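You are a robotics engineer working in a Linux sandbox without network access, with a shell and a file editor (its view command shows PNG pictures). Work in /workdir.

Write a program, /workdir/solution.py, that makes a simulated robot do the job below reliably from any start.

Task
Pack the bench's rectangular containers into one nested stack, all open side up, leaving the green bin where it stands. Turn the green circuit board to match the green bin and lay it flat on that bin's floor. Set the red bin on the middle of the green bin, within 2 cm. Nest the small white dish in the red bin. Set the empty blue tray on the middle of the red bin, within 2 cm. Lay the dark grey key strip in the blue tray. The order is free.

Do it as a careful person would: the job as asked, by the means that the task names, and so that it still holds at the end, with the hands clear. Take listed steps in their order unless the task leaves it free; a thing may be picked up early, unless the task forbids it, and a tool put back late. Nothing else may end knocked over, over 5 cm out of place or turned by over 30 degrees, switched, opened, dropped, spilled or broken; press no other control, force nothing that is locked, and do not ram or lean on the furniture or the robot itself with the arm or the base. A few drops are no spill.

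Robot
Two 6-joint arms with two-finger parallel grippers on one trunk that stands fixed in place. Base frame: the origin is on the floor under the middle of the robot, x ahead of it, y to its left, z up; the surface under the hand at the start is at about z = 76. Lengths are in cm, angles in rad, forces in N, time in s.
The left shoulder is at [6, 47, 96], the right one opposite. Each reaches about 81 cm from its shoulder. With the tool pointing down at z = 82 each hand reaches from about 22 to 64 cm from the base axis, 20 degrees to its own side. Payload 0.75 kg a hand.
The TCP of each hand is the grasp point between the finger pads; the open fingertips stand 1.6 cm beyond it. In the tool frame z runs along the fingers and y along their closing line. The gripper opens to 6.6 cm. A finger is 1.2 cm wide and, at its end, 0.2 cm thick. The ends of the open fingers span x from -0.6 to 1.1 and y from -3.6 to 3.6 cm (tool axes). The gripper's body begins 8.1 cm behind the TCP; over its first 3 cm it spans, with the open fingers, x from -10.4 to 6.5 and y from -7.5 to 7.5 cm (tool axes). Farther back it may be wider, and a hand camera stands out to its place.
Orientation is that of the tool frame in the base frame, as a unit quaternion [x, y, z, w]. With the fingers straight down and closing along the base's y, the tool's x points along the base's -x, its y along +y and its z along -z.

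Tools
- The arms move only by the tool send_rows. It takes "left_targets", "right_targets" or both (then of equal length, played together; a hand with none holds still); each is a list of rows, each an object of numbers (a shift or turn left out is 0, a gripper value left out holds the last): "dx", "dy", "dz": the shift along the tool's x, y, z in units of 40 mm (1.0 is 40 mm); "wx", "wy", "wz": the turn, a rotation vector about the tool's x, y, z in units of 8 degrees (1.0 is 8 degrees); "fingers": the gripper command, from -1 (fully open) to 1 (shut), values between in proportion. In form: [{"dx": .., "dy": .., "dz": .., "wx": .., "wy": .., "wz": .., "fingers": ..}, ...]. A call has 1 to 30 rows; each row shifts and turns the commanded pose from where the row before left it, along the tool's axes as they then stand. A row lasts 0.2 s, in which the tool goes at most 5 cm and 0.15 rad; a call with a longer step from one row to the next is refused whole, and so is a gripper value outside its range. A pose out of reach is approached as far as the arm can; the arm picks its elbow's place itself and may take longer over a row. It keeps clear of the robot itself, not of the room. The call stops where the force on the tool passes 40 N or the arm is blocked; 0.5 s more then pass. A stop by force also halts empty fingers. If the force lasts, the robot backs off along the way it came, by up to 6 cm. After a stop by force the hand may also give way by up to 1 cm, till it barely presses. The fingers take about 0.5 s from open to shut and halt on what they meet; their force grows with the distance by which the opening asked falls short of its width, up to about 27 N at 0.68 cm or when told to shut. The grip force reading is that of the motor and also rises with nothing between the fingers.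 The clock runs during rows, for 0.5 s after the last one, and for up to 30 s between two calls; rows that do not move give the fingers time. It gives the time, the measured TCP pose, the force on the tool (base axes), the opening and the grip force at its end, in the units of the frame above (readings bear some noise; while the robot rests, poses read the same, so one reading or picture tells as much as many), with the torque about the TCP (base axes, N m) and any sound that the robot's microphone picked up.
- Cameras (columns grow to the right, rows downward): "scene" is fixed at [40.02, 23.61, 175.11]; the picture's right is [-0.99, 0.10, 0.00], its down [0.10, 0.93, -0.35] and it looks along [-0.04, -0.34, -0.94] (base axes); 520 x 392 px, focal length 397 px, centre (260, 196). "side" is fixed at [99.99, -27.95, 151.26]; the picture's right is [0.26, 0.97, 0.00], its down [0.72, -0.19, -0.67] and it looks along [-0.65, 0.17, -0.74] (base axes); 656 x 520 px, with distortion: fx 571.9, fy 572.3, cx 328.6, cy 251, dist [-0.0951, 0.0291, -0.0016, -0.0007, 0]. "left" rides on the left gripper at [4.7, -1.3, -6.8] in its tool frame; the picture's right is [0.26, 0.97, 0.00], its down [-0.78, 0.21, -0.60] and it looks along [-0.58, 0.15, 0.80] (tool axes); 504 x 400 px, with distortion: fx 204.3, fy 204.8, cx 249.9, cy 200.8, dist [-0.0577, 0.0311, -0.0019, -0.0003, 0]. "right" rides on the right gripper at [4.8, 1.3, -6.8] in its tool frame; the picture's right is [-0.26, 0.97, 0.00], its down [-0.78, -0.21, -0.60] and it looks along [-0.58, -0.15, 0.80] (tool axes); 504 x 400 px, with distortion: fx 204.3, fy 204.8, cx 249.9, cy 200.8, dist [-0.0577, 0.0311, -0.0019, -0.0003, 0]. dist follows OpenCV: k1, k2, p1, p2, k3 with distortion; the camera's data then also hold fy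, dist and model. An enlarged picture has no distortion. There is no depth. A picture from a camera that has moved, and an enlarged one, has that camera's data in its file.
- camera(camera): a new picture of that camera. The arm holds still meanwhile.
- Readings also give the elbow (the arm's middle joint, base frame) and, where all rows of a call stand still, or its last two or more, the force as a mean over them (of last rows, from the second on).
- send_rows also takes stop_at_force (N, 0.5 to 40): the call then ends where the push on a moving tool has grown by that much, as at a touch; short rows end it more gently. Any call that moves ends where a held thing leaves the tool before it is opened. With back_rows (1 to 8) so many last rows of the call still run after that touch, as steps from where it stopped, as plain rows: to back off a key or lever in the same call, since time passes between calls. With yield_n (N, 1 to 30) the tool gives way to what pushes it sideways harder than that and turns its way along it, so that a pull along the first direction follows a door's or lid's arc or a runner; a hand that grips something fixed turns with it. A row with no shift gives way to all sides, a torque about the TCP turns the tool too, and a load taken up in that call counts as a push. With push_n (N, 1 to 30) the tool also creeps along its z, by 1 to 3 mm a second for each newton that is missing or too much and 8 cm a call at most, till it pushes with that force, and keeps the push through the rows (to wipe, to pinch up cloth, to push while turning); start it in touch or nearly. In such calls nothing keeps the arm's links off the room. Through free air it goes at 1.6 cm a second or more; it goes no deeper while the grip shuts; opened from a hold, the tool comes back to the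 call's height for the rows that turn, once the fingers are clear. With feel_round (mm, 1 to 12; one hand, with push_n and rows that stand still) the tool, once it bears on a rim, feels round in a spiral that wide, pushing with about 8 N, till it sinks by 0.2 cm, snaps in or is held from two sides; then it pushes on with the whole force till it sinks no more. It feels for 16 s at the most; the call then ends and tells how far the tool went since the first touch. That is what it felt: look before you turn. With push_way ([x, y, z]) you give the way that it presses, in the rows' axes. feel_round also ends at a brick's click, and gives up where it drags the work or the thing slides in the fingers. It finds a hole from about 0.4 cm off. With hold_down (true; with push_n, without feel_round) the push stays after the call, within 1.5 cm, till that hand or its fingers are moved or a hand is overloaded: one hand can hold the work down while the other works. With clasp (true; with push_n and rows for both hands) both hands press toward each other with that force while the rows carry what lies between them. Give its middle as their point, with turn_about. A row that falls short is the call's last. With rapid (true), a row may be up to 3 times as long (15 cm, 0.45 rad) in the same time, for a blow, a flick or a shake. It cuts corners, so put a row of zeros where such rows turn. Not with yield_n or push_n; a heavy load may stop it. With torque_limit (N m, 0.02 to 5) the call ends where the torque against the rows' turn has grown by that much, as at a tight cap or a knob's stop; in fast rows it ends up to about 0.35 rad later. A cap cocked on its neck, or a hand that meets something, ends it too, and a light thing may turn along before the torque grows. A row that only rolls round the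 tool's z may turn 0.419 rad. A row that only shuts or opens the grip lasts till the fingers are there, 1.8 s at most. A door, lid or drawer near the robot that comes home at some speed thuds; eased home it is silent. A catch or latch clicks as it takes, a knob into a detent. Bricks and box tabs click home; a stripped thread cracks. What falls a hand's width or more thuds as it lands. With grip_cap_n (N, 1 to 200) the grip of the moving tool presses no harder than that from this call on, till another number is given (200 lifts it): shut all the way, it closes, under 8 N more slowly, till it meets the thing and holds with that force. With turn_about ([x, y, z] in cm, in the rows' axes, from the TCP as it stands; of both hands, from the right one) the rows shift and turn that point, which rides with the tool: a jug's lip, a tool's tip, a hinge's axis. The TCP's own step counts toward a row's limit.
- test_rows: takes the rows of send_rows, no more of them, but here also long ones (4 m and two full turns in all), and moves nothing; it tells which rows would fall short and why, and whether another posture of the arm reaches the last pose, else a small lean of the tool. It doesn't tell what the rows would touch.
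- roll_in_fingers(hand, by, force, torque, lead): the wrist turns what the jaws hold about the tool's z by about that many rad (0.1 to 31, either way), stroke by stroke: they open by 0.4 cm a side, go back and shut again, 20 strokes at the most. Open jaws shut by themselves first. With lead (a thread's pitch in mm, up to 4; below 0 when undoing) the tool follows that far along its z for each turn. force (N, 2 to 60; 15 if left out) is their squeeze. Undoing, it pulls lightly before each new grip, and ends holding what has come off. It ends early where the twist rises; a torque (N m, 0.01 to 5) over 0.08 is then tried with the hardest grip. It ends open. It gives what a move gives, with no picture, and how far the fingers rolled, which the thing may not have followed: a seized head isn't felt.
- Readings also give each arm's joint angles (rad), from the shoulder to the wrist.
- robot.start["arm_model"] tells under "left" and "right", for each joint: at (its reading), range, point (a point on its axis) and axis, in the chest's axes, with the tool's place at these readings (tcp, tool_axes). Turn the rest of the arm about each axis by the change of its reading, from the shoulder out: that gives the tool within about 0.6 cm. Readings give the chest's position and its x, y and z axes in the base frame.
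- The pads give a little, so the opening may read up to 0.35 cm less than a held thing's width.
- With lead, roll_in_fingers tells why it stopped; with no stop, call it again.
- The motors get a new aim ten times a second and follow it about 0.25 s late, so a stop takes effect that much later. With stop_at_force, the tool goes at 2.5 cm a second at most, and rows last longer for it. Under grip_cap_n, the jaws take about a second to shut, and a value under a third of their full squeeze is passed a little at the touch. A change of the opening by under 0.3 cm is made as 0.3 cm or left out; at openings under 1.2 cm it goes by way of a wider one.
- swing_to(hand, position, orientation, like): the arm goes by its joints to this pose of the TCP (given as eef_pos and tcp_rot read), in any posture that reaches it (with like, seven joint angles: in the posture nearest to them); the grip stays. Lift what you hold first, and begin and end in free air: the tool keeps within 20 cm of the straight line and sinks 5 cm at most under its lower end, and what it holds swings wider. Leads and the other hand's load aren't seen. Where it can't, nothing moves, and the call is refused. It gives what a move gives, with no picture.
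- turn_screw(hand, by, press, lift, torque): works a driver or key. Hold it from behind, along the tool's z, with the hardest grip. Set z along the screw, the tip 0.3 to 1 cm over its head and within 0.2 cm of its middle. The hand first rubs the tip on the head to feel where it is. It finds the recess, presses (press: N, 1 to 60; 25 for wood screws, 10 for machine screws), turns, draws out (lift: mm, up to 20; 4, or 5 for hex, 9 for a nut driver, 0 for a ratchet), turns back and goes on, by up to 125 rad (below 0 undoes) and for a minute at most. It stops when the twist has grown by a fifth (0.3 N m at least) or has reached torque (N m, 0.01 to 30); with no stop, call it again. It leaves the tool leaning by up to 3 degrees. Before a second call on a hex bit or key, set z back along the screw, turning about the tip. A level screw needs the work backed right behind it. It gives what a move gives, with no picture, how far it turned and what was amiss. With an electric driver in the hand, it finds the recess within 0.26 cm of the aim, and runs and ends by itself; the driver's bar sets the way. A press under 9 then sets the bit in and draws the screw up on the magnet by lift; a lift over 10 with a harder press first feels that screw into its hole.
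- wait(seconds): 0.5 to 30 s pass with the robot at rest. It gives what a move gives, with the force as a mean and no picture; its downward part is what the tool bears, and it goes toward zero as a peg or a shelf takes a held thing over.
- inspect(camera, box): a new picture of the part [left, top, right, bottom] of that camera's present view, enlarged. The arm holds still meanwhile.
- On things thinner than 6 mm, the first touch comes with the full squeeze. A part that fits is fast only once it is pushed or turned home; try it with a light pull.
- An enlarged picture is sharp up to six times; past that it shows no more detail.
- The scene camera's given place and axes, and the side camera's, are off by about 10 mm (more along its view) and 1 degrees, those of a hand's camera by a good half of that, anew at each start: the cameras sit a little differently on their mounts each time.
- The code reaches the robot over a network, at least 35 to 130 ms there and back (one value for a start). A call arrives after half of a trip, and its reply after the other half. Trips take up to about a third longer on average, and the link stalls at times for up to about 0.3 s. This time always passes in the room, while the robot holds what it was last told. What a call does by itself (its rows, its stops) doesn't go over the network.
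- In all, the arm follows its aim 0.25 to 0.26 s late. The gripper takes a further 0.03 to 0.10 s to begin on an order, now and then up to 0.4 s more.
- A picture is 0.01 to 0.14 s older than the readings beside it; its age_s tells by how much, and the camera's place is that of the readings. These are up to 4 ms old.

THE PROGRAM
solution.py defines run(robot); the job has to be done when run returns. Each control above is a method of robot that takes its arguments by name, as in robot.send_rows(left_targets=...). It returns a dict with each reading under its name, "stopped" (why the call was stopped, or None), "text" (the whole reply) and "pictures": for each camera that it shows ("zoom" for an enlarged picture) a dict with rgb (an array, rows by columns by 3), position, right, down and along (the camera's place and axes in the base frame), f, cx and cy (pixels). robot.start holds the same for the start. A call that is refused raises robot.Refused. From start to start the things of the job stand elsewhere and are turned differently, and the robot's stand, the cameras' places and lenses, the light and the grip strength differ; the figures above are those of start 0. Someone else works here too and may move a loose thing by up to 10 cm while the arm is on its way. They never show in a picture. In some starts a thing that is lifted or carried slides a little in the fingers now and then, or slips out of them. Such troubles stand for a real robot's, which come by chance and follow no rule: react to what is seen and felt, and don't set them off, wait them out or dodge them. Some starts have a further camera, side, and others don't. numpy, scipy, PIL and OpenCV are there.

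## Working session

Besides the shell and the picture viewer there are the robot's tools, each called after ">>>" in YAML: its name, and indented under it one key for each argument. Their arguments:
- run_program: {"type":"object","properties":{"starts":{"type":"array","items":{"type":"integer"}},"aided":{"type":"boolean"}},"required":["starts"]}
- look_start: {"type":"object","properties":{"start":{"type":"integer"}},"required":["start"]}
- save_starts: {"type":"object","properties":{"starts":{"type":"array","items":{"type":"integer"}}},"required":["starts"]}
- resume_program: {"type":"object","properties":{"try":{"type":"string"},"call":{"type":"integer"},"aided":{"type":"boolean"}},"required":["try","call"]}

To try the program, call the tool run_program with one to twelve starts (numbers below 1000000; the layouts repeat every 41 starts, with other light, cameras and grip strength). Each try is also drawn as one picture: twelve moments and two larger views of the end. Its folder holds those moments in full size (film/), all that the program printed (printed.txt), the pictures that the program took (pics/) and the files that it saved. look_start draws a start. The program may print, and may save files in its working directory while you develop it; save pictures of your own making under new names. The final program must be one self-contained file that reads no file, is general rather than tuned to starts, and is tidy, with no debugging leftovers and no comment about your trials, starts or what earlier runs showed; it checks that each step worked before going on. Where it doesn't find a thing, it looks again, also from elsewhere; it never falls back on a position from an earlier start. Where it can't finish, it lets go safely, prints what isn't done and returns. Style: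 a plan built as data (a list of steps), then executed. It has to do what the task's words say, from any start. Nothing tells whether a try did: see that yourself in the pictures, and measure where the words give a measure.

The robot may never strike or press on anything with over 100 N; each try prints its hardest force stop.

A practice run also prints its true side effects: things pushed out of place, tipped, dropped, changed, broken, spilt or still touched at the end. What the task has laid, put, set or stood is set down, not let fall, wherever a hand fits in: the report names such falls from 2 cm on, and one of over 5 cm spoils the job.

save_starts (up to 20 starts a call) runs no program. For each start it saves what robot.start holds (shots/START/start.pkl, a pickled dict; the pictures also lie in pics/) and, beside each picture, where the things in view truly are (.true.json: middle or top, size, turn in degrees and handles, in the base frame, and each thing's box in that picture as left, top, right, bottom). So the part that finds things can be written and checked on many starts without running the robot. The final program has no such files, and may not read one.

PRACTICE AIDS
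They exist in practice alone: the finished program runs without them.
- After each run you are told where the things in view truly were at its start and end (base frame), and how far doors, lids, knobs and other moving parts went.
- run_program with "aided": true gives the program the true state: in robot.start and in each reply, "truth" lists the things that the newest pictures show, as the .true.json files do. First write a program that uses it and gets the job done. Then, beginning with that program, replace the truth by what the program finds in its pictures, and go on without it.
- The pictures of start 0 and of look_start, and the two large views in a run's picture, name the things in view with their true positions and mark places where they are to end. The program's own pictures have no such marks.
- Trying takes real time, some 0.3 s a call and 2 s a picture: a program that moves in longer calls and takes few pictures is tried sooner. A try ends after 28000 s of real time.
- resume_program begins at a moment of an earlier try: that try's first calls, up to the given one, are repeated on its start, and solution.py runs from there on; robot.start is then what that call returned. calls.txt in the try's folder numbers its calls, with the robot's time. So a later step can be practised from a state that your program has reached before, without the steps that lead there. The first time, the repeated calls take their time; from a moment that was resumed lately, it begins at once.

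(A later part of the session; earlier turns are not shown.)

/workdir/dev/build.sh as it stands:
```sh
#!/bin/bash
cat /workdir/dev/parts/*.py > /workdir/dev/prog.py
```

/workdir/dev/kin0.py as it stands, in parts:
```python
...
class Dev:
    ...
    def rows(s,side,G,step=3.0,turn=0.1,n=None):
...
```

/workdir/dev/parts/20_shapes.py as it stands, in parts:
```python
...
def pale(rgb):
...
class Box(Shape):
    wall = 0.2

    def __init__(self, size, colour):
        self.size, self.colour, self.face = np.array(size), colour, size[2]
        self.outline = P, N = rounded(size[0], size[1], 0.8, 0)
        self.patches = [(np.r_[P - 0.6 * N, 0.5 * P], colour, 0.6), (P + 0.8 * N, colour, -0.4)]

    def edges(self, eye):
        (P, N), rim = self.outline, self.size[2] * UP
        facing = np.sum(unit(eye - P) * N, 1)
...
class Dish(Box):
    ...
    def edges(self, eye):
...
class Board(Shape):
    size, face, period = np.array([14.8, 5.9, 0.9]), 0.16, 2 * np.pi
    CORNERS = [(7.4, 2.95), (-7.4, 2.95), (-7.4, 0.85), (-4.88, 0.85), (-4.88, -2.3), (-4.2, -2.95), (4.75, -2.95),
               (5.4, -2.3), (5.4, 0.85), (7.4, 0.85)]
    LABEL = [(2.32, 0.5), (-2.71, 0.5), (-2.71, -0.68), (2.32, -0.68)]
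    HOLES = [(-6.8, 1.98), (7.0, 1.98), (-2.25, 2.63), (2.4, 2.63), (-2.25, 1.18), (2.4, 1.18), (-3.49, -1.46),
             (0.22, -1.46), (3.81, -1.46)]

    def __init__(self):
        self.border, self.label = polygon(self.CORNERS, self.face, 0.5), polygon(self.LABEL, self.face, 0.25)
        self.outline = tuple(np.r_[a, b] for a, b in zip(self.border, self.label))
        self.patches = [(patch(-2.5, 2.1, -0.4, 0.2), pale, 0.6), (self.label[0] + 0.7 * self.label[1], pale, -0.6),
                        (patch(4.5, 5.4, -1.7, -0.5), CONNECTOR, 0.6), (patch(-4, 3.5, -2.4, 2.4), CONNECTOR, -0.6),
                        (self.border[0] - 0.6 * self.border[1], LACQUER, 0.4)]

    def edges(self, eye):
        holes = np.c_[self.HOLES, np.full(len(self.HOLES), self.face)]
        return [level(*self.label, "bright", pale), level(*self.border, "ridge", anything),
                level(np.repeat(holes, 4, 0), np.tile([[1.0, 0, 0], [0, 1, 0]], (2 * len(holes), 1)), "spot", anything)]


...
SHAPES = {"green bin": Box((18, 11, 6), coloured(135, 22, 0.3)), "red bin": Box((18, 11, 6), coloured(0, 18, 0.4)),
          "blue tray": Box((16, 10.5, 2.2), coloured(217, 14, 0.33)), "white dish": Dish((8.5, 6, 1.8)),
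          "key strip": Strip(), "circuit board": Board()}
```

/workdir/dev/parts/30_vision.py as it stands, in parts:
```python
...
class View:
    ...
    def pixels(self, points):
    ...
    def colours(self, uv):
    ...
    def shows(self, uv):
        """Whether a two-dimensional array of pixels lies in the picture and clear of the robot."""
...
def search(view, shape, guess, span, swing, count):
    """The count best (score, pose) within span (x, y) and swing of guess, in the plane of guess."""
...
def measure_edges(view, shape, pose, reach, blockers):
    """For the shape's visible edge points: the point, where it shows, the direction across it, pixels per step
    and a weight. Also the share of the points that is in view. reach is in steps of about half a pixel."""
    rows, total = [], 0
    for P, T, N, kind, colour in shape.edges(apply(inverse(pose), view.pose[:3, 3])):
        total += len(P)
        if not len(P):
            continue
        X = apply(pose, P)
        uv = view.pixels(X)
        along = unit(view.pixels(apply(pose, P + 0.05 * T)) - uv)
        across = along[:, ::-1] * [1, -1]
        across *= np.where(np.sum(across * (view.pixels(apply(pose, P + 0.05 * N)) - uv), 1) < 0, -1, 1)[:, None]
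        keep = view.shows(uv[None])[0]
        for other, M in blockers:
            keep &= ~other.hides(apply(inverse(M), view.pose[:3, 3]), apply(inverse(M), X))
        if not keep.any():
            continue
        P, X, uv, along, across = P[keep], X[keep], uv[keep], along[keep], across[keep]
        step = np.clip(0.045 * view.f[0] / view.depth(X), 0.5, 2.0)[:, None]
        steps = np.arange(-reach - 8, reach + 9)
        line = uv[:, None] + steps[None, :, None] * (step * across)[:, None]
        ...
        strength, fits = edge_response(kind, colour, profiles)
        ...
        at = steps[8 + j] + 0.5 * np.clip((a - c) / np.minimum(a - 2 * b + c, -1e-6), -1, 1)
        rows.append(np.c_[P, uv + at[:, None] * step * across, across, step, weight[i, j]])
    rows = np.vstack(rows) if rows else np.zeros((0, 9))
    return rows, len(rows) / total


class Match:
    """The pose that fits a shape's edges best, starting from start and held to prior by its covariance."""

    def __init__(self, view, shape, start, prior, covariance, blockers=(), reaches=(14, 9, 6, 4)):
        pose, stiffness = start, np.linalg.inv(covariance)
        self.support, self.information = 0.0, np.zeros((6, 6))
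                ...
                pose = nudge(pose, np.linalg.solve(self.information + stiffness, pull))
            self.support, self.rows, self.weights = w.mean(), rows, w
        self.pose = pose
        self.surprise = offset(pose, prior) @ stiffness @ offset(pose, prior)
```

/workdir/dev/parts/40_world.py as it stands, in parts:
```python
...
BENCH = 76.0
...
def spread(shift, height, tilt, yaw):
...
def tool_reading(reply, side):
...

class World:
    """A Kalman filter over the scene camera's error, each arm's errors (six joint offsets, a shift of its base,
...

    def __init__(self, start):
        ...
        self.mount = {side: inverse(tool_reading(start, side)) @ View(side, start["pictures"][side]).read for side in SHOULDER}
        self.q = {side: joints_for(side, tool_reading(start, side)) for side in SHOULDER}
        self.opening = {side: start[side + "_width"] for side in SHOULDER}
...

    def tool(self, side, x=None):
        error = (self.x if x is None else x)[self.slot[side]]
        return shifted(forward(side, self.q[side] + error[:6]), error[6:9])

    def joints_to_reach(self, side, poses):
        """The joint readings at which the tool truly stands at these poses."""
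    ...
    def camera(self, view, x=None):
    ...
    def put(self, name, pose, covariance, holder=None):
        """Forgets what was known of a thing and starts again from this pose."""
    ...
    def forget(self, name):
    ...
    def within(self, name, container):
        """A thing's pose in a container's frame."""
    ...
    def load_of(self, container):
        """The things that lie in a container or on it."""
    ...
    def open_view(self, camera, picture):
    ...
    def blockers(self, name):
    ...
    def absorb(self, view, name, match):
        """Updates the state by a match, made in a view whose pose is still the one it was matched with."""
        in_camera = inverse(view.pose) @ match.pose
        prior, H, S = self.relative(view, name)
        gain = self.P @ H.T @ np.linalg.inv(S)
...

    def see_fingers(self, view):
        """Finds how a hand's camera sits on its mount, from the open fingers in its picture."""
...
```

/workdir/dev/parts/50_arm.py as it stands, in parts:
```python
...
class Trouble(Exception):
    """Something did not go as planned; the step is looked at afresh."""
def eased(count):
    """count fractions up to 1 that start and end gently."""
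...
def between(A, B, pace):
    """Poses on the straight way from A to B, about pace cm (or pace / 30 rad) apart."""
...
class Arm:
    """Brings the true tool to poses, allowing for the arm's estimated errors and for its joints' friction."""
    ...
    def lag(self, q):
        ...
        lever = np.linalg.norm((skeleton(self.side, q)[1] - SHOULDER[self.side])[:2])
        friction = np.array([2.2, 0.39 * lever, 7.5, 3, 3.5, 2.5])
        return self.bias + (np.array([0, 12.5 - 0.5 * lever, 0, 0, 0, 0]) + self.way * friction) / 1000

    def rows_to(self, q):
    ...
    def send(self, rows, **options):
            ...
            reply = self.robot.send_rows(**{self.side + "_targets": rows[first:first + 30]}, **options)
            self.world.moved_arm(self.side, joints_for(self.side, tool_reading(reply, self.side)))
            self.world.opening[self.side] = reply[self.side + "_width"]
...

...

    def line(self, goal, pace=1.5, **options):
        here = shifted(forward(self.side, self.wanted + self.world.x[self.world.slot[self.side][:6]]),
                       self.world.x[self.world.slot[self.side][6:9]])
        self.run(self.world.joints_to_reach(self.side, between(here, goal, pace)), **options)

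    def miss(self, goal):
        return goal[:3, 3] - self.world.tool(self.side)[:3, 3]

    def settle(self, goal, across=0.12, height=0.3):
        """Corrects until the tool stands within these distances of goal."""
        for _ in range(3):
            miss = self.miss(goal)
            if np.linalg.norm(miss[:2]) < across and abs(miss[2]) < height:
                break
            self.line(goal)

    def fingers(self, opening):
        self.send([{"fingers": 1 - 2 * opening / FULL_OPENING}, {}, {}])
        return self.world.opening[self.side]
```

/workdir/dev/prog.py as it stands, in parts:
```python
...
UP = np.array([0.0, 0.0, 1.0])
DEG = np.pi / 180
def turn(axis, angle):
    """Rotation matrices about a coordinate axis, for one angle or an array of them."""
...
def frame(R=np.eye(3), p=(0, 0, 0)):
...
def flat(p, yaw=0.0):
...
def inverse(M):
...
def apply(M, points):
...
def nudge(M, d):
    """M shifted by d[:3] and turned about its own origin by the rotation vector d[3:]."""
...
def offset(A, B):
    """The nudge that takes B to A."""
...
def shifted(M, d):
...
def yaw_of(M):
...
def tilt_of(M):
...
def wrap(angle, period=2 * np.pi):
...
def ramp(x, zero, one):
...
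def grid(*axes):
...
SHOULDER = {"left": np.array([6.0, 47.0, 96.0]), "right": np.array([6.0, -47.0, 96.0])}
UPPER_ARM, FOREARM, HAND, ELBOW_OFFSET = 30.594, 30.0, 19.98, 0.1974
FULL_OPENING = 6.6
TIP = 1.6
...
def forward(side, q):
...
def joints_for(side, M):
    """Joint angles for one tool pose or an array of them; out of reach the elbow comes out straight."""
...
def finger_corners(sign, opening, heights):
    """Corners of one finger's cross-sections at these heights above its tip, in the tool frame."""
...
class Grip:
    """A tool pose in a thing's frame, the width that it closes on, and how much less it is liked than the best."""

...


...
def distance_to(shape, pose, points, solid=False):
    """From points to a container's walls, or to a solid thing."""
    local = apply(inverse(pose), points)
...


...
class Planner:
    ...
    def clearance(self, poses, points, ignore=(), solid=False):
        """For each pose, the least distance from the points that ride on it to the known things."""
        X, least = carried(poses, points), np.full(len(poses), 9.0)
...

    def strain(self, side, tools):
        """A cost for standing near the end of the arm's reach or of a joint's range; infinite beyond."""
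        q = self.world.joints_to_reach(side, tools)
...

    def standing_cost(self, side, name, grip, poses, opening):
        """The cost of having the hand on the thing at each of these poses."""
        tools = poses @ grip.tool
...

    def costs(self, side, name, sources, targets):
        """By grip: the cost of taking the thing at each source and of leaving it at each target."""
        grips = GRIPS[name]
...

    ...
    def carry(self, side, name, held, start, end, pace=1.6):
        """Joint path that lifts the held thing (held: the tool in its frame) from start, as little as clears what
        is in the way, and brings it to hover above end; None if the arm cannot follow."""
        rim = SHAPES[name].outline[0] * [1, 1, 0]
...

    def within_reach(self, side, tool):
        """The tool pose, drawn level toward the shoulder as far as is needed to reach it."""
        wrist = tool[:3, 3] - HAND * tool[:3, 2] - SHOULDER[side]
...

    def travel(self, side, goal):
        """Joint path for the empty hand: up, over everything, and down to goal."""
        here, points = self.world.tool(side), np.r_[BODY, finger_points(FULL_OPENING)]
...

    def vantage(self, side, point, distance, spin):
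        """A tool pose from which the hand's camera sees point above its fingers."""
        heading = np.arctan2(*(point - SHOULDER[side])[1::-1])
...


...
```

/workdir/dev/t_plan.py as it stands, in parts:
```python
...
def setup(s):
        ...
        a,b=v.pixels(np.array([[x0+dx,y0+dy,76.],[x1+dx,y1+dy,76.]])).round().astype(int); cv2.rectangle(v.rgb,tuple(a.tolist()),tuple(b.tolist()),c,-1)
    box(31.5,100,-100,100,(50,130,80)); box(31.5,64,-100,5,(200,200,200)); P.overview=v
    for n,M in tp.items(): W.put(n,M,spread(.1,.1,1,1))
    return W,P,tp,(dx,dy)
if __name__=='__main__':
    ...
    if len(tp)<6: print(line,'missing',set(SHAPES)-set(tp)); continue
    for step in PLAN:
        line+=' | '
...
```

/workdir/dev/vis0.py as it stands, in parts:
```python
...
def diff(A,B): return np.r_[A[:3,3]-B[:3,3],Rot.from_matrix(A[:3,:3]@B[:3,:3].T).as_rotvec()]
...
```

```bash
cd /workdir/dev/parts
python - <<'E'
s=open('20_shapes.py').read()
s=s.replace("size, face, period = np.array([14.8, 5.9, 0.9]), 0.16, 2 * np.pi","size, face, period = np.array([14.8, 5.9, 1.1]), 0.52, 2 * np.pi")
s=s.replace("    wall = 0.2\n","    wall, floor = 0.2, 0.4\n")
open('20_shapes.py','w').write(s)

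s=open('30_vision.py').read()
s=s.replace("""        P, X, uv, along, across = P[keep], X[keep], uv[keep], along[keep], across[keep]
""","""        P, N, X, uv, along, across = (a[keep] for a in (P, N, X, uv, along, across))
""")
s=s.replace("across, step, weight[i, j]])","across, step, weight[i, j], np.abs(N[:, 0]) > 0.7])").replace("np.zeros((0, 9))","np.zeros((0, 10))")
s=s.replace('''    """For the shape's visible edge points: the point, where it shows, the direction across it, pixels per step
    and a weight. Also the share of the points that is in view. reach is in steps of about half a pixel."""''','''    """For the shape's visible edge points: the point, where it shows, the direction across it, pixels per step,
    a weight, and whether it is on an end. Also the share of the points that is in view.
    reach is in steps of about half a pixel."""''')
s=s.replace("""            self.support, self.rows, self.weights = w.mean(), rows, w
""","""            ends = rows[:, 9] > 0
            self.support = np.sqrt(np.prod([(w[k].sum() + 4 * w.mean()) / (k.sum() + 4) for k in (ends, ~ends)]))
            self.rows, self.weights = rows, w
""")
s=s.replace('''starting from start and held to prior by its covariance."""''','''starting from start and held to prior by its covariance.

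    support is high only where both the ends and the sides are found; surprise tells how far prior was off.
    """''')
open('30_vision.py','w').write(s)

s=open('40_world.py').read()
s=s.replace('''class World:''','''def joint_reading(reply, side):
    signs = [-1, 1, 1, -1, 1, -1] if side == "left" else 1
    return np.array(reply[side + "_joint angles"])[[0, 1, 3, 4, 5, 6]] * signs


class World:''')
s=s.replace("self.q = {side: joints_for(side, tool_reading(start, side)) for side in SHOULDER}","self.q = {side: joint_reading(start, side) for side in SHOULDER}")
s=s.replace('''    def tool(self, side, x=None):
        error = (self.x if x is None else x)[self.slot[side]]
        return shifted(forward(side, self.q[side] + error[:6]), error[6:9])
''','''    def tool(self, side, x=None, q=None):
        """Where the tool truly is, at the present joint readings or at q."""
        error = (self.x if x is None else x)[self.slot[side]]
        return shifted(forward(side, (self.q[side] if q is None else q) + error[:6]), error[6:9])
''')
s=s.replace('''        in_camera = inverse(view.pose) @ match.pose
        prior, H, S''','''        prior, H, S''')
open('40_world.py','w').write(s)

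s=open('50_arm.py').read()
s=s.replace("friction = np.array([2.2, 0.39 * lever, 7.5, 3, 3.5, 2.5])","friction = np.array([2.2, 0.4 * lever, 4.5, 2, 3, 2])")
s=s.replace("joints_for(self.side, tool_reading(reply, self.side))","joint_reading(reply, self.side)")
a=s.index("    def line(")
s=s[:a]+'''    def line(self, goal, pace=1.5, **options):
        here = self.world.tool(self.side, q=self.wanted)
        self.run(self.world.joints_to_reach(self.side, between(here, goal, pace)), **options)

    def miss(self, goal):
        return goal[:3, 3] - self.world.tool(self.side)[:3, 3]

    def settle(self, goal, across=0.17):
        """Corrects until the tool stands within across of goal, sideways."""
        for _ in range(3):
            if np.linalg.norm(self.miss(goal)[:2]) < across:
                break
            self.line(shifted(goal, min(-self.miss(goal)[2] - 0.1, 0.5) * UP))

    def relax(self):
        """Stops pressing: aims at where the arm stands."""
        self.wanted, self.way = self.world.q[self.side].copy(), np.zeros(6)
        self.send(self.rows_to(self.wanted) + [{}])

    def fingers(self, opening):
        self.send([{"fingers": 1 - 2 * opening / FULL_OPENING}, {}, {}])
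        return self.world.opening[self.side]

'''
open('50_arm.py','w').write(s)
E
cat > 60_planner.py <<'E'

# ---------------------------------------------------------------- choosing grips, places and ways

REACH = 58.5
DETOUR = 6.0
JOINT_LOW = np.array([-2.9, -1.7, 0.6, -1.9, 0.25, -2.85])
JOINT_HIGH = np.array([2.9, 1.12, 2.6, 1.9, 2.08, 2.85])
PAD = np.array([0.37, 0.0, TIP])
BODY = np.r_[grid([-2.5, 0, 2], np.arange(-7.5, 7.6), [-7.4]), grid(np.arange(-10.4, -2), [-2.5, 0, 2.5], [-8.1]),
             grid([3.5, 5, 6.5], np.arange(-3, 3.1), [-6.3])]


def finger_points(opening):
    return np.concatenate([finger_corners(sign, opening, np.arange(0, 7.3, 0.6)) for sign in (-1, 1)])


def pointing(point, heading, lean):
    """The tool with the middle of its fingertips at point. The fingers lean toward heading and close across it."""
    R = turn(2, heading) @ turn(1, np.pi - lean)
    return frame(R, np.asarray(point) - R @ PAD)


class Grip:
    """A tool pose in a thing's frame, the width that it closes on, and how much less it is liked than the best."""

    def __init__(self, kind, point, heading, lean, width, spare, cost):
        self.kind, self.width, self.cost = kind, width, cost + (lean / 0.5) ** 2
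        self.tool = pointing(np.array(point) + 0.4 * abs(np.sin(lean)) * UP, heading, lean)
        self.opening, self.release = min(width + spare, FULL_OPENING), np.clip(width + 0.8, 1.3, FULL_OPENING)


def grips_on(shape):
    """Containers are pinched by a wall, the strip across its width, the board by its connector, a tab or its edges."""
    length, width, height = shape.size
    if shape.wall:
        z, far = max(height - 2.8, shape.floor + 0.25), 0.02 * (length - width) ** 2
        spots = [((along * length, s * (width / 2 - 0.1), z), 0, shape.wall, 0.3 * abs(along * length))
                 for s in (-1, 1) for along in (0, -0.15, 0.15)]
        spots += [((s * (length / 2 - 0.1), along * width, z), np.pi / 2, shape.wall, far + 0.3 * abs(along * width))
                  for s in (-1, 1) for along in (0, -0.22, 0.22)]
    elif isinstance(shape, Strip):
        spots = [((along, 0, 0.15), 0, width, 0.5 * abs(along)) for along in (0, -1.15, 1.15)]
    else:
        spots = [((5.08, -0.7, shape.face + 0.03), np.pi / 2, 0.6, 0), ((-6.2, 1.9, 0.1), 0, 2.1, 2.5),
                 ((6.5, 1.9, 0.1), 0, 2.1, 2.5), ((0, 0, 0.1), 0, width, 3.5)]
    return [Grip((i, flip), point, heading + flip * np.pi, lean, thickness, spare, cost + extra)
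            for i, (point, heading, thickness, cost) in enumerate(spots) for flip in (0, 1)
            for lean in np.arange(-40, 41, 8) * DEG for spare, extra in ((2.0, 0), (1.2, 0.5))]


GRIPS = {name: grips_on(shape) for name, shape in SHAPES.items()}


def distance_to(shape, pose, points, solid=False):
    """From points to a container's walls, or to a solid thing."""
    local = apply(inverse(pose), points)
    corner = np.abs(local[..., :2]) - (shape.size[:2] / 2 - 0.8)
    aside = np.linalg.norm(np.maximum(corner, 0), axis=-1) + np.minimum(corner.max(-1), 0) - 0.8
    if shape.wall and not solid:
        aside = np.abs(aside + shape.wall / 2) - shape.wall / 2
    return np.hypot(np.maximum(aside, 0), np.maximum(local[..., 2] - shape.size[2], 0))


def carried(poses, points):
    """The points as they lie at each of the poses."""
    return points @ np.swapaxes(poses[:, :3, :3], 1, 2) + poses[:, None, :3, 3]


class Ground:
    """A map of the bench from the scene picture: the pale mat, the green mat, and other people's things on them."""
    CORNER, CELL, CELLS = np.array([15.0, -75.0]), 0.5, np.array([150, 260])

    def __init__(self, world, view):
        points = grid(*(c + self.CELL * np.arange(n) for c, n in zip(self.CORNER, self.CELLS)), [BENCH])
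        uv = view.pixels(points).reshape(*self.CELLS, 2)
        rgb, shown = view.colours(uv), view.shows(uv)
        ours = np.zeros(len(points), bool)
        for name in world.anchor:
            M, eye = world.pose(name), view.pose[:3, 3]
            for height in np.linspace(0, M[2, 3] + SHAPES[name].size[2] - BENCH, 5):
                above = points + (eye - points) * height / (eye[2] - BENCH)
                ours |= distance_to(SHAPES[name], M, above * [1, 1, 0] + M[2, 3] * UP, solid=True) < 1
        ours = ours.reshape(self.CELLS)
        brightness = rgb.max(2)
        green = (MAT(rgb) > 0.5) & shown & ~ours
        light = (brightness > 0.65 * np.percentile(brightness[pale(rgb) > 0.5], 85)) & shown & ~green & ~ours
        self.light, self.green = (cv2.medianBlur(a.astype(np.uint8), 5) > 0 for a in (light, green))
        plain = cv2.morphologyEx((self.light | self.green | ours).astype(np.uint8), cv2.MORPH_CLOSE, np.ones((3, 3)))
        bench = cv2.fillConvexPoly(np.zeros_like(plain), cv2.convexHull(cv2.findNonZero(plain)), 1)
        self.clutter = (cv2.erode(bench, np.ones((5, 5))) > plain) & shown

    def at(self, layer, points):
        i, j = np.moveaxis(np.clip((points[..., :2] - self.CORNER) / self.CELL + 0.5, 0, self.CELLS - 1).astype(int), -1, 0)
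        return layer[i, j]


class Move:
    """One arm's pick and placing: at the step's place of this index or, on the way there, at spot."""

    def __init__(self, cost=np.inf, side=None, grip=None, index=None, spot=None):
        self.cost, self.side, self.grip, self.index, self.spot = cost, side, grip, index, spot


class Planner:
    def __init__(self, world):
        self.world, self.ground = world, None
        self.failed = []

    def clearance(self, poses, points, ignore=(), solid=False):
        """For each pose, the least distance from the points that ride on it to the known things."""
        X, least = carried(poses, points), np.full(len(poses), 9.0)
        for name in self.world.anchor:
            if name not in ignore and not self.world.holder[name]:
                M, shape = self.world.pose(name), SHAPES[name]
                near = np.linalg.norm(poses[:, :2, 3] - M[:2, 3], axis=1) < shape.size[0] / 2 + 21
                if near.any():
                    least[near] = np.minimum(least[near], distance_to(shape, M, X[near], solid).min(1))
        return least

    def strain(self, side, tools):
        """A cost for standing near the end of the arm's reach or of a joint's range; infinite beyond."""
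        q = self.world.joints_to_reach(side, tools)
        room = np.minimum(q - JOINT_LOW, JOINT_HIGH - q)
        cost = 4 * ramp(room[:, 2], 0.45, 0) ** 2 + ramp(room, 0.2, 0).sum(1) + 0.06 * q[:, 5] ** 2
        return np.where(room.min(1) > 0, cost, np.inf)

    def standing_cost(self, side, name, grip, poses, opening):
        """The cost of having the hand on the thing at each of these poses."""
        tools, shape, fingers = poses @ grip.tool, SHAPES[name], finger_points(opening)
        raised = tools.copy()
        raised[:, 2, 3] += 5
        cost = np.maximum(self.strain(side, tools), self.strain(side, raised))
        ok = np.isfinite(cost)
        if ok.any():
            tools = tools[ok]
            hand = carried(tools, np.r_[BODY, fingers])
            body = np.minimum(self.clearance(tools, BODY), hand[:, :len(BODY), 2].min(1) - BENCH - 1)
            body = np.minimum(body, distance_to(shape, np.eye(4), apply(grip.tool, BODY)).min())
            load = self.world.load_of(name)
            room = np.minimum(self.clearance(tools, fingers, [name] + load), body - 0.5)
            for other in load:
                room = np.minimum(room, 0.3 + distance_to(SHAPES[other], self.world.within(other, name),
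                                                          apply(grip.tool, fingers)).min())
            cluttered = self.ground.at(self.ground.clutter, hand) * ramp(hand[..., 2] - BENCH, 9, 3) ** 2
            cost[ok] += np.where(room > 0.2, 5 * ramp(room, 1.4, 0) ** 2 + 4 * cluttered.max(1), np.inf)
        return cost

    def costs(self, side, name, sources, targets):
        """By grip: the cost of taking the thing at each source and of leaving it at each target."""
        take = np.array([g.cost + 2 * self.failed.count((side, name, g.kind))
                         + self.standing_cost(side, name, g, sources, g.opening) for g in GRIPS[name]])
        leave = np.array([self.standing_cost(side, name, g, targets, g.release) if np.isfinite(c).any()
                          else np.full(len(targets), np.inf) for g, c in zip(GRIPS[name], take)])
        return take, leave

    def best_move(self, side, name, targets, dislike):
        source = self.world.pose(name)
        take, leave = self.costs(side, name, source[None], targets)
        swing = np.abs(wrap(np.arctan2(targets[:, 1, 0], targets[:, 0, 0]) - yaw_of(source)))
        total = take + leave + dislike + 0.3 * swing
        for _ in range(25):
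            g, t = np.unravel_index(total.argmin(), total.shape)
            if not np.isfinite(total[g, t]):
                break
            if self.carry(side, name, GRIPS[name][g].tool, source, targets[t]) is not None:
                return Move(total[g, t], side, GRIPS[name][g], t)
            total[g, np.abs(swing - swing[t]) < 0.1] = np.inf
        return Move()

    def choose(self, name, targets, dislike):
        """The next move: straight to a target, or else to a free spot from which the right arm can go on."""
        best = min((self.best_move(side, name, targets, dislike) for side in SHOULDER), key=lambda move: move.cost)
        spots, cramped = self.free_spots(name) if best.cost > DETOUR + 2 else ([], [])
        if len(spots):
            take, leave = self.costs("right", name, spots, targets)
            onward = DETOUR + cramped + (take + (leave + dislike).min(1, keepdims=True)).min(0)
            good = np.argsort(onward)[:600]
            for side in SHOULDER:
                move = self.best_move(side, name, spots[good], onward[good])
                if move.cost < best.cost:
                    best = Move(move.cost, side, move.grip, spot=spots[good[move.index]])
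        return best

    def free_spots(self, name):
        """Poses on plain, free bench where a thing can wait for the next hand, and a cost for each."""
        shape, places = SHAPES[name], grid(np.arange(24, 56, 1.5), np.arange(-24, 18, 1.5), [BENCH])
        yaws = np.arange(0, shape.period, 15 * DEG)
        poses = np.tile(np.eye(4), (len(places) * len(yaws), 1, 1))
        poses[:, :3, :3], poses[:, :3, 3] = turn(2, np.tile(yaws, len(places))), np.repeat(places, len(yaws), 0)
        foot = grid(*(np.linspace(-a / 2 - 0.5, a / 2 + 0.5, int(a / 1.2) + 2) for a in shape.size[:2]), [0])
        light, green = (self.ground.at(layer, carried(poses, foot)).mean(1) for layer in (self.ground.light, self.ground.green))
        poses[:, 2, 3] -= 0.5 * (light < 0.05)
        keep = light + green > 0.96
        room = self.clearance(poses[keep], foot, [name] + self.world.load_of(name), solid=True)
        cost = 2 * ramp(room, 3, 1) + 4 * (np.minimum(light, green)[keep] > 0.03) + 30 * (1 - light - green)[keep]
        return poses[keep][room > 1], cost[room > 1]

    def carry(self, side, name, held, start, end, pace=1.6):
        """Joint path that lifts the held thing (held: the tool in its frame) from start, as little as clears what
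        is in the way, and brings it to hover above end; None if the arm cannot follow."""
        rim = SHAPES[name].outline[0] * [1, 1, 0]
        points = np.r_[rim, 0.5 * rim, apply(held, np.r_[BODY, finger_points(0.5)[::3]])]
        riding = [name] + self.world.load_of(name)
        short = wrap(yaw_of(end) - yaw_of(start))
        for swing in (short, short - np.sign(short) * 2 * np.pi):
            count = int(np.ceil(max(np.linalg.norm((end - start)[:2, 3]), 20 * abs(swing), 1) / pace))
            spin = np.r_[0, 0, 0, 0, 0, swing]
            rest = offset(end, nudge(start, spin))
            across = np.array([nudge(nudge(start, spin * t), rest * t) for t in np.r_[0, eased(count)]])
            for height in max(start[2, 3], end[2, 3]) + np.arange(2.5, 18):
                across[:, 2, 3] = height
                if self.clearance(across, points, riding, solid=True).min() > 2.0:
                    break
            tools = np.r_[between(start, across[0], pace), across[1:]] @ held
            reached = np.array([self.within_reach(side, tool) for tool in tools])
            path = self.world.joints_to_reach(side, reached)
            if (np.abs(reached - tools)[[0, -1]].max() < 1.0 and np.abs(np.diff(path, axis=0)).max() < 0.5
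                    and np.all((path > JOINT_LOW - 0.1) & (path < JOINT_HIGH + 0.1))
                    and self.clearance(reached[-count:] @ inverse(held), points, riding, solid=True).min() > 1.2):
                return path
        return None

    def within_reach(self, side, tool):
        """The tool pose, drawn level toward the shoulder as far as is needed to reach it."""
        wrist = tool[:3, 3] - HAND * tool[:3, 2] - SHOULDER[side]
        out, most = np.linalg.norm(wrist[:2]), np.sqrt(REACH ** 2 - wrist[2] ** 2)
        return shifted(tool, np.r_[wrist[:2], 0] * min(most / out - 1, 0))

    def travel(self, side, goal):
        """Joint path for the empty hand: up, over everything, and down to goal."""
        here, points = self.world.tool(side), np.r_[BODY, finger_points(FULL_OPENING)]
        for height in np.arange(BENCH + 11, BENCH + 30, 2):
            a, b = (self.within_reach(side, shifted(M, max(height - M[2, 3], 0) * UP)) for M in (here, goal))
            qa, qb = self.world.joints_to_reach(side, np.array([a, b]))
            count = int(np.ceil(max(np.abs(qb - qa).max() / 0.085, np.linalg.norm((b - a)[:3, 3]) / 2.8, 1)))
            over = qa + eased(count)[:, None] * (qb - qa)
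            tools = np.array([self.world.tool(side, q=q) for q in over])
            if self.clearance(tools, points, solid=True).min() > 3 and carried(tools, points)[..., 2].min() > BENCH + 9:
                break
        up, down = (self.world.joints_to_reach(side, between(A, B, 2.2)) for A, B in ((here, a), (b, goal)))
        return np.r_[up, over, down]

    def vantage(self, side, point, distance, spin):
        """A tool pose from which the hand's camera sees point above its fingers."""
        heading = np.arctan2(*(point - SHOULDER[side])[1::-1])
        for lean in np.arange(0, 46, 5) * DEG:
            tool = pointing(point, heading, lean) @ frame(turn(2, spin), [-2, 0, -distance])
            if np.linalg.norm(tool[:3, 3] - HAND * tool[:3, 2] - SHOULDER[side]) < REACH - 2:
                break
        return self.within_reach(side, tool)

E
sed -i 's/^CONNECTOR, LACQUER = .*/CONNECTOR, LACQUER, MAT = coloured(15, 28, 0.4), coloured(150, 25, 0.25), coloured(138, 25, 0.22)/' 20_shapes.py
cat > 70_job.py <<'E'

# ---------------------------------------------------------------- the plan


class Step:
    """Brings thing into onto or onto its rim, once the things named in after are in place.

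    twists (degrees) and shifts (cm along and across) are the turns and offsets from its middle that may be aimed at,
    the first the best; off (cm) and askew (degrees) are how far the result may be out.
    """

    def __init__(self, thing, where, onto, twists, shifts=((0,), (0,)), after=(), off=1.4, askew=90):
        self.thing, self.where, self.onto, self.after, self.off, self.askew = thing, where, onto, after, off, askew
        self.height = SHAPES[onto].floor if where == "in" else SHAPES[onto].size[2]
        choices = grid(*shifts, twists, [0, 180])
        self.places = np.array([flat([x, y, self.height], (twist + half) * DEG) for x, y, twist, half in choices])
        self.dislike = 0.2 * np.hypot(choices[:, 0], choices[:, 1]) + 0.03 * np.abs(np.abs(choices[:, 2]) - abs(twists[0]))
        if where == "in":
            room = distance_to(SHAPES[onto], np.eye(4), carried(self.places, SHAPES[thing].outline[0])).min(1)
            self.dislike += np.where(room > 0.5, 5 * ramp(room, 1.4, 0) ** 2, np.inf)

    def __str__(self):
        return f"the {self.thing} {self.where} the {self.onto}"


# The bins are of one size and the tray is barely smaller, so each rests on the rim below it, turned a little so
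# that its corners bear on that rim. A step that is out of reach waits until a later one has brought it nearer.
PLAN = [
    Step("circuit board", "in", "green bin", (0, -3, 3), ((0, -0.4, 0.4, -0.7, 0.7), (0, -1, 1, -1.6, 1.6)), off=3, askew=10),
    Step("white dish", "in", "red bin", (0, -15, 15, 90), ((0, -1.5, 1.5, -3, 3), (0, -0.6, 0.6, -1.2, 1.2)), off=6),
    Step("key strip", "in", "blue tray", (0, -12, 12, -24, 24), ((0,), (0, -1.2, 1.2)), off=4.5),
    Step("red bin", "on", "green bin", (9, -9), after=("circuit board",)),
    Step("blue tray", "on", "red bin", (17, -17), after=("red bin", "white dish")),
]

# ---------------------------------------------------------------- carrying it out

PARK = {"left": pointing([30, 40, 104], -0.35, 0), "right": pointing([28, -58, 106], -0.35, 0)}
SEEN, FOUND = 0.27, 0.42
MOST_MOVES = 16


class Job:
    def __init__(self, robot):
        self.robot, self.world = robot, World(robot.start)
        self.planner = Planner(self.world)
        self.arms = {side: Arm(robot, self.world, side) for side in SHOULDER}
        self.overview, self.calibrated = None, set()

    # -- looking

    def picture(self, camera):
        return self.world.open_view(camera, self.robot.camera(camera=camera)["pictures"][camera])

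    def close_up(self, point, radius):
        """An enlarged scene picture that shows radius around point."""
        view = self.overview
        half = np.minimum(view.f[0] * radius / view.depth(point) / view.size.min(), 0.5) * view.size
        middle = np.clip(view.pixels(point), half, view.size - half)
        box = np.r_[middle - half, middle + half].round().astype(int).tolist()
        return self.world.open_view("scene", self.robot.inspect(camera="scene", box=box)["pictures"]["zoom"])

    def take_in(self, view):
        """Updates the world by all that the view shows. For each thing in view: whether it was where expected."""
        world, seen = self.world, {}
        if view.camera in SHOULDER and world.opening[view.camera] > FULL_OPENING - 0.1:
            world.see_fingers(view)
        shown = {name: measure_edges(view, SHAPES[name], world.pose(name), 2, world.blockers(name))[1] for name in world.anchor}
        for name in sorted(shown, key=lambda n: -shown[n] * SHAPES[n].size[1]):
            if shown[name] > 0.12:
                match = world.match(view, name)
                seen[name] = match.support > SEEN and match.surprise < 30
                if seen[name]:
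                    world.absorb(view, name, match)
        return seen

    def find(self, name):
        """Searches the scene picture, on the bench and in and on the containers, and checks in an enlarged one."""
        world, shape, view = self.world, SHAPES[name], self.overview
        view.pose = world.camera(view)
        flat_on = (BENCH - 0.5, spread(2, 0.4, 1.5, 5)) if isinstance(shape, Board) else (BENCH, spread(2, 0.1, 0.5, 5))
        found = [(score, pose, flat_on[1]) for score, pose in search(view, shape, flat([47, -8, flat_on[0]]), (27, 50), np.pi, 5)]
        ranked = [(score + Match(view, shape, pose, pose, spread(1, 1.5, 1.5, 6)).support, pose, loose)
                  for score, pose, loose in found]
        for _, pose, loose in sorted(ranked, key=lambda entry: -entry[0])[:3]:
            world.put(name, pose, loose)
            near = self.close_up(pose[:3, 3], shape.size[0] / 2 + 5)
            match = world.match(near, name)
            if match.support > FOUND:
                world.absorb(near, name, match)
                return True
        world.forget(name)
        return False

    def survey(self):
        """With both hands out of the way, checks where everything is, and searches for what is not there."""
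        world = self.world
        for side in SHOULDER:
            self.park(side)
        self.overview = self.picture("scene")
        seen = self.take_in(self.overview)
        for name in [name for name in seen if not seen[name]]:
            covered = any(world.pose(other)[2, 3] > world.pose(name)[2, 3] + 3 and seen.get(other)
                          and np.linalg.norm(world.within(other, name)[:2, 3]) < 5 for other in world.anchor)
            if not covered and not self.take_in(self.close_up(world.pose(name)[:3, 3], SHAPES[name].size[0] / 2 + 4)).get(name):
                world.forget(name)
        for name in SHAPES:
            if name not in world.anchor:
                print("   find", name, self.find(name))
        self.overview.pose = world.camera(self.overview)
        self.planner.ground = Ground(world, self.overview)

    def calibrate(self, side):
        """Learns an arm's errors by looking at the things nearest to it with its own camera."""
        world = self.world
        nearest = sorted((name for name in world.anchor if SHAPES[name].size[0] > 14),
                         key=lambda name: np.linalg.norm(world.pose(name)[:3, 3] - SHOULDER[side]))
        for name, spin in zip(nearest[:2], (0.0, 0.7)):
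            self.arms[side].run(self.planner.travel(side, self.planner.vantage(side, world.pose(name)[:3, 3], 24, spin)))
            self.take_in(self.picture(side))
        self.calibrated.add(side)

    def look(self, side, name):
        """Looks with the hand's camera; the thing has to be where it is believed."""
        if not self.take_in(self.picture(side)).get(name):
            raise Trouble(f"the {name} is not seen where it was expected")

    # -- handling

    def park(self, side):
        if np.linalg.norm(self.arms[side].miss(PARK[side])) > 6:
            self.arms[side].run(self.planner.travel(side, PARK[side]), FULL_OPENING)

    def pick(self, side, name, grip):
        world, arm = self.world, self.arms[side]
        clear = SHAPES[name].size[2] + 1.0 - apply(grip.tool, PAD)[2]

        def over(height):
            return shifted(world.pose(name) @ grip.tool, height * UP)

        arm.run(self.planner.travel(side, self.planner.within_reach(side, over(clear + 5))))
        self.look(side, name)
        arm.line(over(clear), opening=grip.opening)
        self.look(side, name)
        arm.settle(over(clear))
        arm.line(over(0), 0.7, free=False)
        print("   at", arm.miss(over(0)))
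        if arm.miss(over(0))[2] < -0.25:
            arm.line(over(max(arm.miss(over(0))[2], -0.4)), free=False)
        width = arm.fingers(0)
        print("   gripped", width, arm.miss(over(0)))
        if abs(width - grip.width) > 0.45:
            raise Trouble(f"the fingers did not close on the {name}")
        for thing in [name] + world.load_of(name):
            world.put(thing, world.pose(thing), spread(0.3, 0.3, 4, 4), side)

    def place(self, side, name, grip, target, depths):
        """target() gives the pose to set the thing down at, by what is believed at that time."""
        world, arm = self.world, self.arms[side]

        def held():
            return inverse(world.pose(name)) @ world.tool(side)

        def over(height):
            return shifted(target() @ held(), height * UP)

        path = self.planner.carry(side, name, held(), world.pose(name), target())
        if path is None:
            raise Trouble(f"there is no way to carry the {name}")
        arm.run(path)
        self.take_in(self.picture(side))
        self.take_in(self.close_up(target()[:3, 3] + 3 * UP, 14))
        print("   held", offset(inverse(held()), inverse(grip.tool)), world.opening[side])
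        arm.settle(over(world.pose(name)[2, 3] - target()[2, 3]), 0.25)
        arm.line(over(1.2), 1.0)
        arm.settle(over(1.2), 0.25)
        for depth in depths:
            arm.line(over(-depth), 0.5, free=False)
            print("   down", arm.miss(over(-depth)))
            if arm.miss(over(-depth))[2] < -0.25:
                break
        arm.relax()
        self.let_go(side, grip.release)
        self.take_in(self.picture(side))

    def let_go(self, side, opening):
        """Opens the fingers and draws the hand up, clear of what it held."""
        world, arm = self.world, self.arms[side]
        for thing in world.anchor:
            if world.holder[thing] == side:
                world.put(thing, world.pose(thing), spread(0.4, 0.3, 2, 4))
        arm.fingers(opening)
        arm.line(self.planner.within_reach(side, shifted(world.tool(side), 8 * UP)), 1.2)
        arm.fingers(FULL_OPENING)

    # -- the steps

    def is_done(self, step):
        if step.thing not in self.world.anchor or step.onto not in self.world.anchor:
            return False
        at = self.world.within(step.thing, step.onto)
        return (np.hypot(*at[:2, 3]) < step.off and abs(at[2, 3] - step.height) < 0.7 and tilt_of(at) < 5 * DEG
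                and abs(wrap(yaw_of(at), np.pi)) <= step.askew * DEG)

    def next_move(self, open_steps):
        """The first step that is ready and has a plain move, or else the one with the least awkward move."""
        world, choices = self.world, []
        waiting = {step.thing for step in open_steps}
        for step in open_steps:
            if not waiting.intersection(step.after) and step.thing in world.anchor and step.onto in world.anchor:
                move = self.planner.choose(step.thing, world.pose(step.onto) @ step.places, step.dislike)
                if move.cost < 3 * DETOUR:
                    return step, move
                choices.append((step, move))
        return min(choices, key=lambda choice: choice[1].cost, default=(None, Move()))

    def carry_out(self, step, move):
        world, side, grip = self.world, move.side, move.grip
        print("plan", step, round(move.cost, 1), side, move.spot is not None and move.spot[:3, 3], grip.kind, grip.tool[:3, 2])

        def target():
            return move.spot if move.spot is not None else world.pose(step.onto) @ step.places[move.index]

        try:
            self.pick(side, step.thing, grip)
            self.place(side, step.thing, grip, target, (0.2,) if step.where == "on" and move.spot is None else (0.3, 0.8))
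        except Trouble as trouble:
            print(f"While putting {step}: {trouble}.")
            self.planner.failed.append((side, step.thing, grip.kind))
            self.let_go(side, max(world.opening[side], grip.release))

    def do(self, plan):
        for _ in range(MOST_MOVES):
            self.survey()
            open_steps = [step for step in plan if not self.is_done(step)]
            step, move = self.next_move(open_steps)
            if move.grip is None:
                return
            if move.side not in self.calibrated:
                self.calibrate(move.side)
                step, move = self.next_move(open_steps)
            self.carry_out(step, move)


def run(robot):
    job = Job(robot)
    job.do(PLAN)
    for step in PLAN:
        print("Done:" if job.is_done(step) else "NOT done:", step)
E
cd ..; ./build.sh
python - <<'E'
s=open('t_plan.py').read()
s=s.replace("; P.overview=v\n","\n").replace("    return W,P,tp,(dx,dy)","    P.view=v; P.ground=Ground(W,v)\n    return W,P,tp,(dx,dy)")
a=s.index("    for step in PLAN:")
s=s[:a]+'''    J=Job.__new__(Job); J.world=W; J.planner=P
    for k in range(10):
        P.ground=Ground(W,P.view); todo=[st for st in PLAN if not J.is_done(st)]
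        if not todo: break
        step,m=J.next_move(todo)
        if m.grip is None: line+=' FAIL '+str([t.thing for t in todo]); break
        goal=m.spot if m.spot is not None else W.pose(step.onto)@step.places[m.index]
        line+=f" | {step.thing[0]}:{m.side[0]}{m.cost:.1f}/{np.degrees(np.arccos(-m.grip.tool[2,2])):.0f}g{m.grip.kind[0]}"+(f'@{m.spot[0,3]:.0f},{m.spot[1,3]:.0f}' if m.spot is not None else '')
        T=goal@inverse(W.pose(step.thing))
        for n in [step.thing]+W.load_of(step.thing): W.put(n,T@W.pose(n),spread(.1,.1,1,1))
    print(line,f'{time.time()-t0:.0f}s',flush=True)
'''
open('t_plan.py','w').write(s)
E
export OMP_NUM_THREADS=1 OPENBLAS_NUM_THREADS=1; (timeout 560 python t_plan.py $(seq 0 20) > /tmp/a.txt 2>&1 &  timeout 560 python t_plan.py $(seq 21 40) > /tmp/b.txt 2>&1; wait); cat /tmp/a.txt /tmp/b.txt
```

```text
 0 (0, 0)    | c:l7.6/8g0@36,-4 | c:r1.7/8g0 | w:r0.6/0g6 | k:r3.1/16g0 | r:r0.1/0g0 | b:r2.4/16g8 25s
 1 (-5, -5)  | c:r7.0/0g1 | w:r2.9/0g0 | k:r1.2/8g0 | r:r0.0/0g3 | b:r2.4/16g8 11s
 2 (5, 5)    | c:l11.6/24g0@40,2 | c:r2.0/0g0 | w:r0.3/0g6 | k:r2.4/24g0 | r:r0.4/16g0 | b:r2.7/16g8 14s
 3 (0, 0)    | c:l7.8/8g0@36,-6 | c:r1.1/0g0 | w:r1.3/8g6 | k:r5.4/16g0 | r:r0.6/8g0 | b:r3.3/8g8 23s
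 4 (-10, -10) | c:r7.9/24g0 | w:r2.4/16g6 | k:r4.0/16g2 | r:r0.0/0g0 | b:r1.6/0g3 8s
 5 (0, 0)    | c:l8.0/8g0@38,-4 | c:r1.8/8g0 | w:r0.5/8g6 | k:r6.9/32g0 | r:r0.1/0g0 | b:r2.4/16g6 23s
 6 (0, 0)    | c:l8.1/8g0@36,-4 | c:r1.9/8g0 | w:r0.5/0g9 | k:r2.5/32g0 | r:r0.1/8g0 | b:r2.6/24g8 18s
 7 (5, 5)    | c:l12.8/8g0@40,-3 | c:r5.6/24g0 | w:r1.6/8g11 | k:r6.0/32g2 | r:r2.0/16g6 | b:r4.5/32g6 14s
 8 (0, 0)    | c:l8.0/8g0@38,-4 | c:r1.8/8g0 | w:r0.7/8g9 | k:r2.4/24g0 | r:r0.0/0g0 | b:r2.1/16g6 18s
 9 (0, 0)    | c:l10.0/8g1@38,-4 | c:r1.5/8g0 | w:r0.6/8g6 | k:r1.0/16g0 | r:r0.1/0g0 | b:r2.7/8g8 22s
10 (5, 5)    | c:l11.0/24g0@40,2 | c:r2.4/0g0 | w:r0.9/0g7 | k:r12.3/16g0@40,2 | k:l2.7/32g0 | r:r0.4/16g0 | b:r3.3/32g6 16s
11 (0, 0)    | c:l11.5/8g1@36,-4 | c:r1.6/0g0 | w:r0.8/8g6 | k:r4.7/24g0 | r:r0.1/0g0 | b:r2.4/16g8 14s
12 (0, 0)    | c:l8.7/8g0@36,-6 | c:r1.6/0g0 | w:r0.9/0g6 | k:r5.0/8g0 | r:r0.0/0g0 | b:r2.6/24g3 23s
13 (-5, -5)  | c:l7.5/16g0@33,-9 | c:r1.5/8g0 | w:r0.8/8g6 | k:r2.1/24g0 | r:r0.0/0g0 | b:r2.5/16g4 25s
14 (5, 5)    | c:l15.4/8g0@40,8 | c:r6.0/16g0 | w:r0.6/0g9 | k:r6.7/32g1 | r:r2.2/32g0 | b:r6.5/40g7 15s
15 (5, 5)    | c:l11.2/8g0@40,-3 | c:r4.0/16g0 | w:r0.3/0g9 | k:r2.9/24g0 | r:r0.4/16g0 | b:r2.9/8g6 17s
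16 (5, -5)   | c:l10.6/32g0@40,-9 | c:r1.7/0g0 | w:r0.7/0g6 | k:r2.5/32g0 | r:r0.0/0g0 | b:r3.3/16g8 21s
17 (-5, -5)  | c:l8.6/24g0@32,9 | c:r2.0/8g0 | w:r1.3/0g6 | k:r3.7/16g0 | r:r0.0/0g0 | b:r2.7/8g8 27s
18 (0, 0)    | c:l10.3/8g0@36,-4 | c:r2.3/8g0 | w:r0.8/8g6 | k:r2.0/16g0 | r:r0.1/8g0 | b:r1.9/8g6 18s
19 (-5, -5)  | c:l7.9/8g0@32,-9 | c:r1.4/0g0 | w:r0.7/8g9 | k:r2.3/8g0 | r:r0.0/0g0 | b:r1.6/8g0 25s
20 (5, 5)    | c:l9.1/16g0@40,-4 | c:r3.0/16g0 | w:r0.9/8g6 | k:r4.8/32g2 | r:r0.4/16g0 | b:r3.9/32g8 15s
21 (5, 0)    | c:l12.2/16g0@40,4 | c:r1.1/8g0 | w:r0.6/0g6 | k:r2.7/32g0 | r:r0.7/0g0 | b:r4.1/24g8 13s
22 (5, 5)    | c:l10.0/24g0@40,2 | c:r2.1/0g0 | w:r0.7/0g9 | k:r10.3/40g0 | r:r0.4/16g0 | b:r4.0/32g6 19s
23 (-5, -5)  | c:r5.1/24g0 | w:r1.0/8g6 | k:r2.8/24g2 | r:r0.0/0g0 | b:r2.3/16g4 12s
24 (0, 0)    | c:l8.3/8g0@36,-6 | c:r1.1/0g0 | w:r0.8/0g9 | k:r2.3/16g0 | r:r0.5/0g0 | b:r3.0/16g8 23s
25 (0, 0)    | c:l12.5/24g0@38,-6 | c:r1.3/0g0 | w:r0.6/0g9 | k:r2.3/32g0 | r:r0.1/0g0 | b:r3.1/8g7 18s
26 (-5, -5)  | c:l7.7/8g0@30,9 | c:r1.8/8g0 | w:r1.8/16g9 | k:r2.2/16g0 | r:r0.0/0g0 | b:r2.7/8g8 26s
27 (-5, -5)  | c:l7.9/0g0@30,9 | c:r1.8/8g0 | w:r0.9/8g6 | k:r7.0/32g1 | r:r0.0/0g0 | b:r2.7/8g8 24s
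28 (-5, -5)  | c:l7.6/16g0@33,-9 | c:r1.5/0g0 | w:r1.0/8g9 | k:r1.3/16g0 | r:r0.0/0g0 | b:r2.8/8g8 27s
29 (0, 0)    | c:l7.9/8g0@38,-4 | c:r1.5/8g0 | w:r0.8/0g6 | k:r9.3/8g0@39,0 | k:r3.2/32g0 | r:r0.1/8g0 | b:r3.8/24g8 28s
30 (-5, -5)  | c:l7.8/16g0@34,-8 | c:r1.2/8g0 | w:r1.2/8g6 | k:r3.7/8g1 | r:r0.1/0g0 | b:r2.5/16g8 29s
31 (0, 0)    | c:l8.3/16g0@39,-3 | c:r1.3/0g0 | w:r0.9/8g6 | k:r2.0/16g1 | r:r0.1/0g0 | b:r2.6/8g8 23s
32 (-5, -5)  | c:l8.5/16g0@34,-8 | c:r1.2/8g0 | w:r3.3/24g8 | k:r1.1/16g0 | r:r0.0/0g0 | b:r2.7/8g8 22s
33 (0, 0)    | c:l9.1/24g0@38,-3 | c:r1.8/8g0 | w:r0.8/0g6 | k:r10.3/8g0@39,-9 | k:r4.0/32g0 | r:r0.3/16g0 | b:r5.6/24g8 26s
34 (0, 0)    | c:l8.0/8g0@36,-4 | c:r1.7/8g0 | w:r1.1/8g9 | k:r2.5/24g0 | r:r0.0/0g0 | b:r2.2/16g6 20s
35 (5, 5)    | w:r0.7/8g9 | k:r5.8/24g1 | c:l10.3/24g0@40,-8 | c:r2.0/8g0 | r:r0.4/16g0 | b:r3.2/24g6 15s
36 (0, 0)    | c:l7.5/8g0@38,-4 | c:r1.7/8g0 | w:r1.3/0g7 | k:r2.9/24g0 | r:r0.1/8g0 | b:r2.2/16g6 18s
37 (0, 0)    | c:l8.0/0g0@42,0 | c:r1.4/8g0 | w:r0.9/8g6 | k:r3.3/16g0 | r:r0.0/0g0 | b:r1.9/16g3 23s
38 (0, 0)    | c:l13.3/8g0@42,3 | c:r2.3/16g0 | w:r1.9/8g10 | k:r3.6/32g1 | r:r0.0/0g0 | b:r2.4/16g4 14s
39 (0, 0)    | c:l7.4/8g0@38,-4 | c:r1.8/8g0 | w:r0.5/0g9 | k:r4.7/24g0 | r:r0.1/0g0 | b:r2.6/24g8 25s
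40 (0, 0)    | c:l8.3/8g0@36,-6 | c:r1.1/0g0 | w:r3.3/8g0 | k:r5.4/16g0 | r:r0.5/0g0 | b:r3.3/8g8 17s
```

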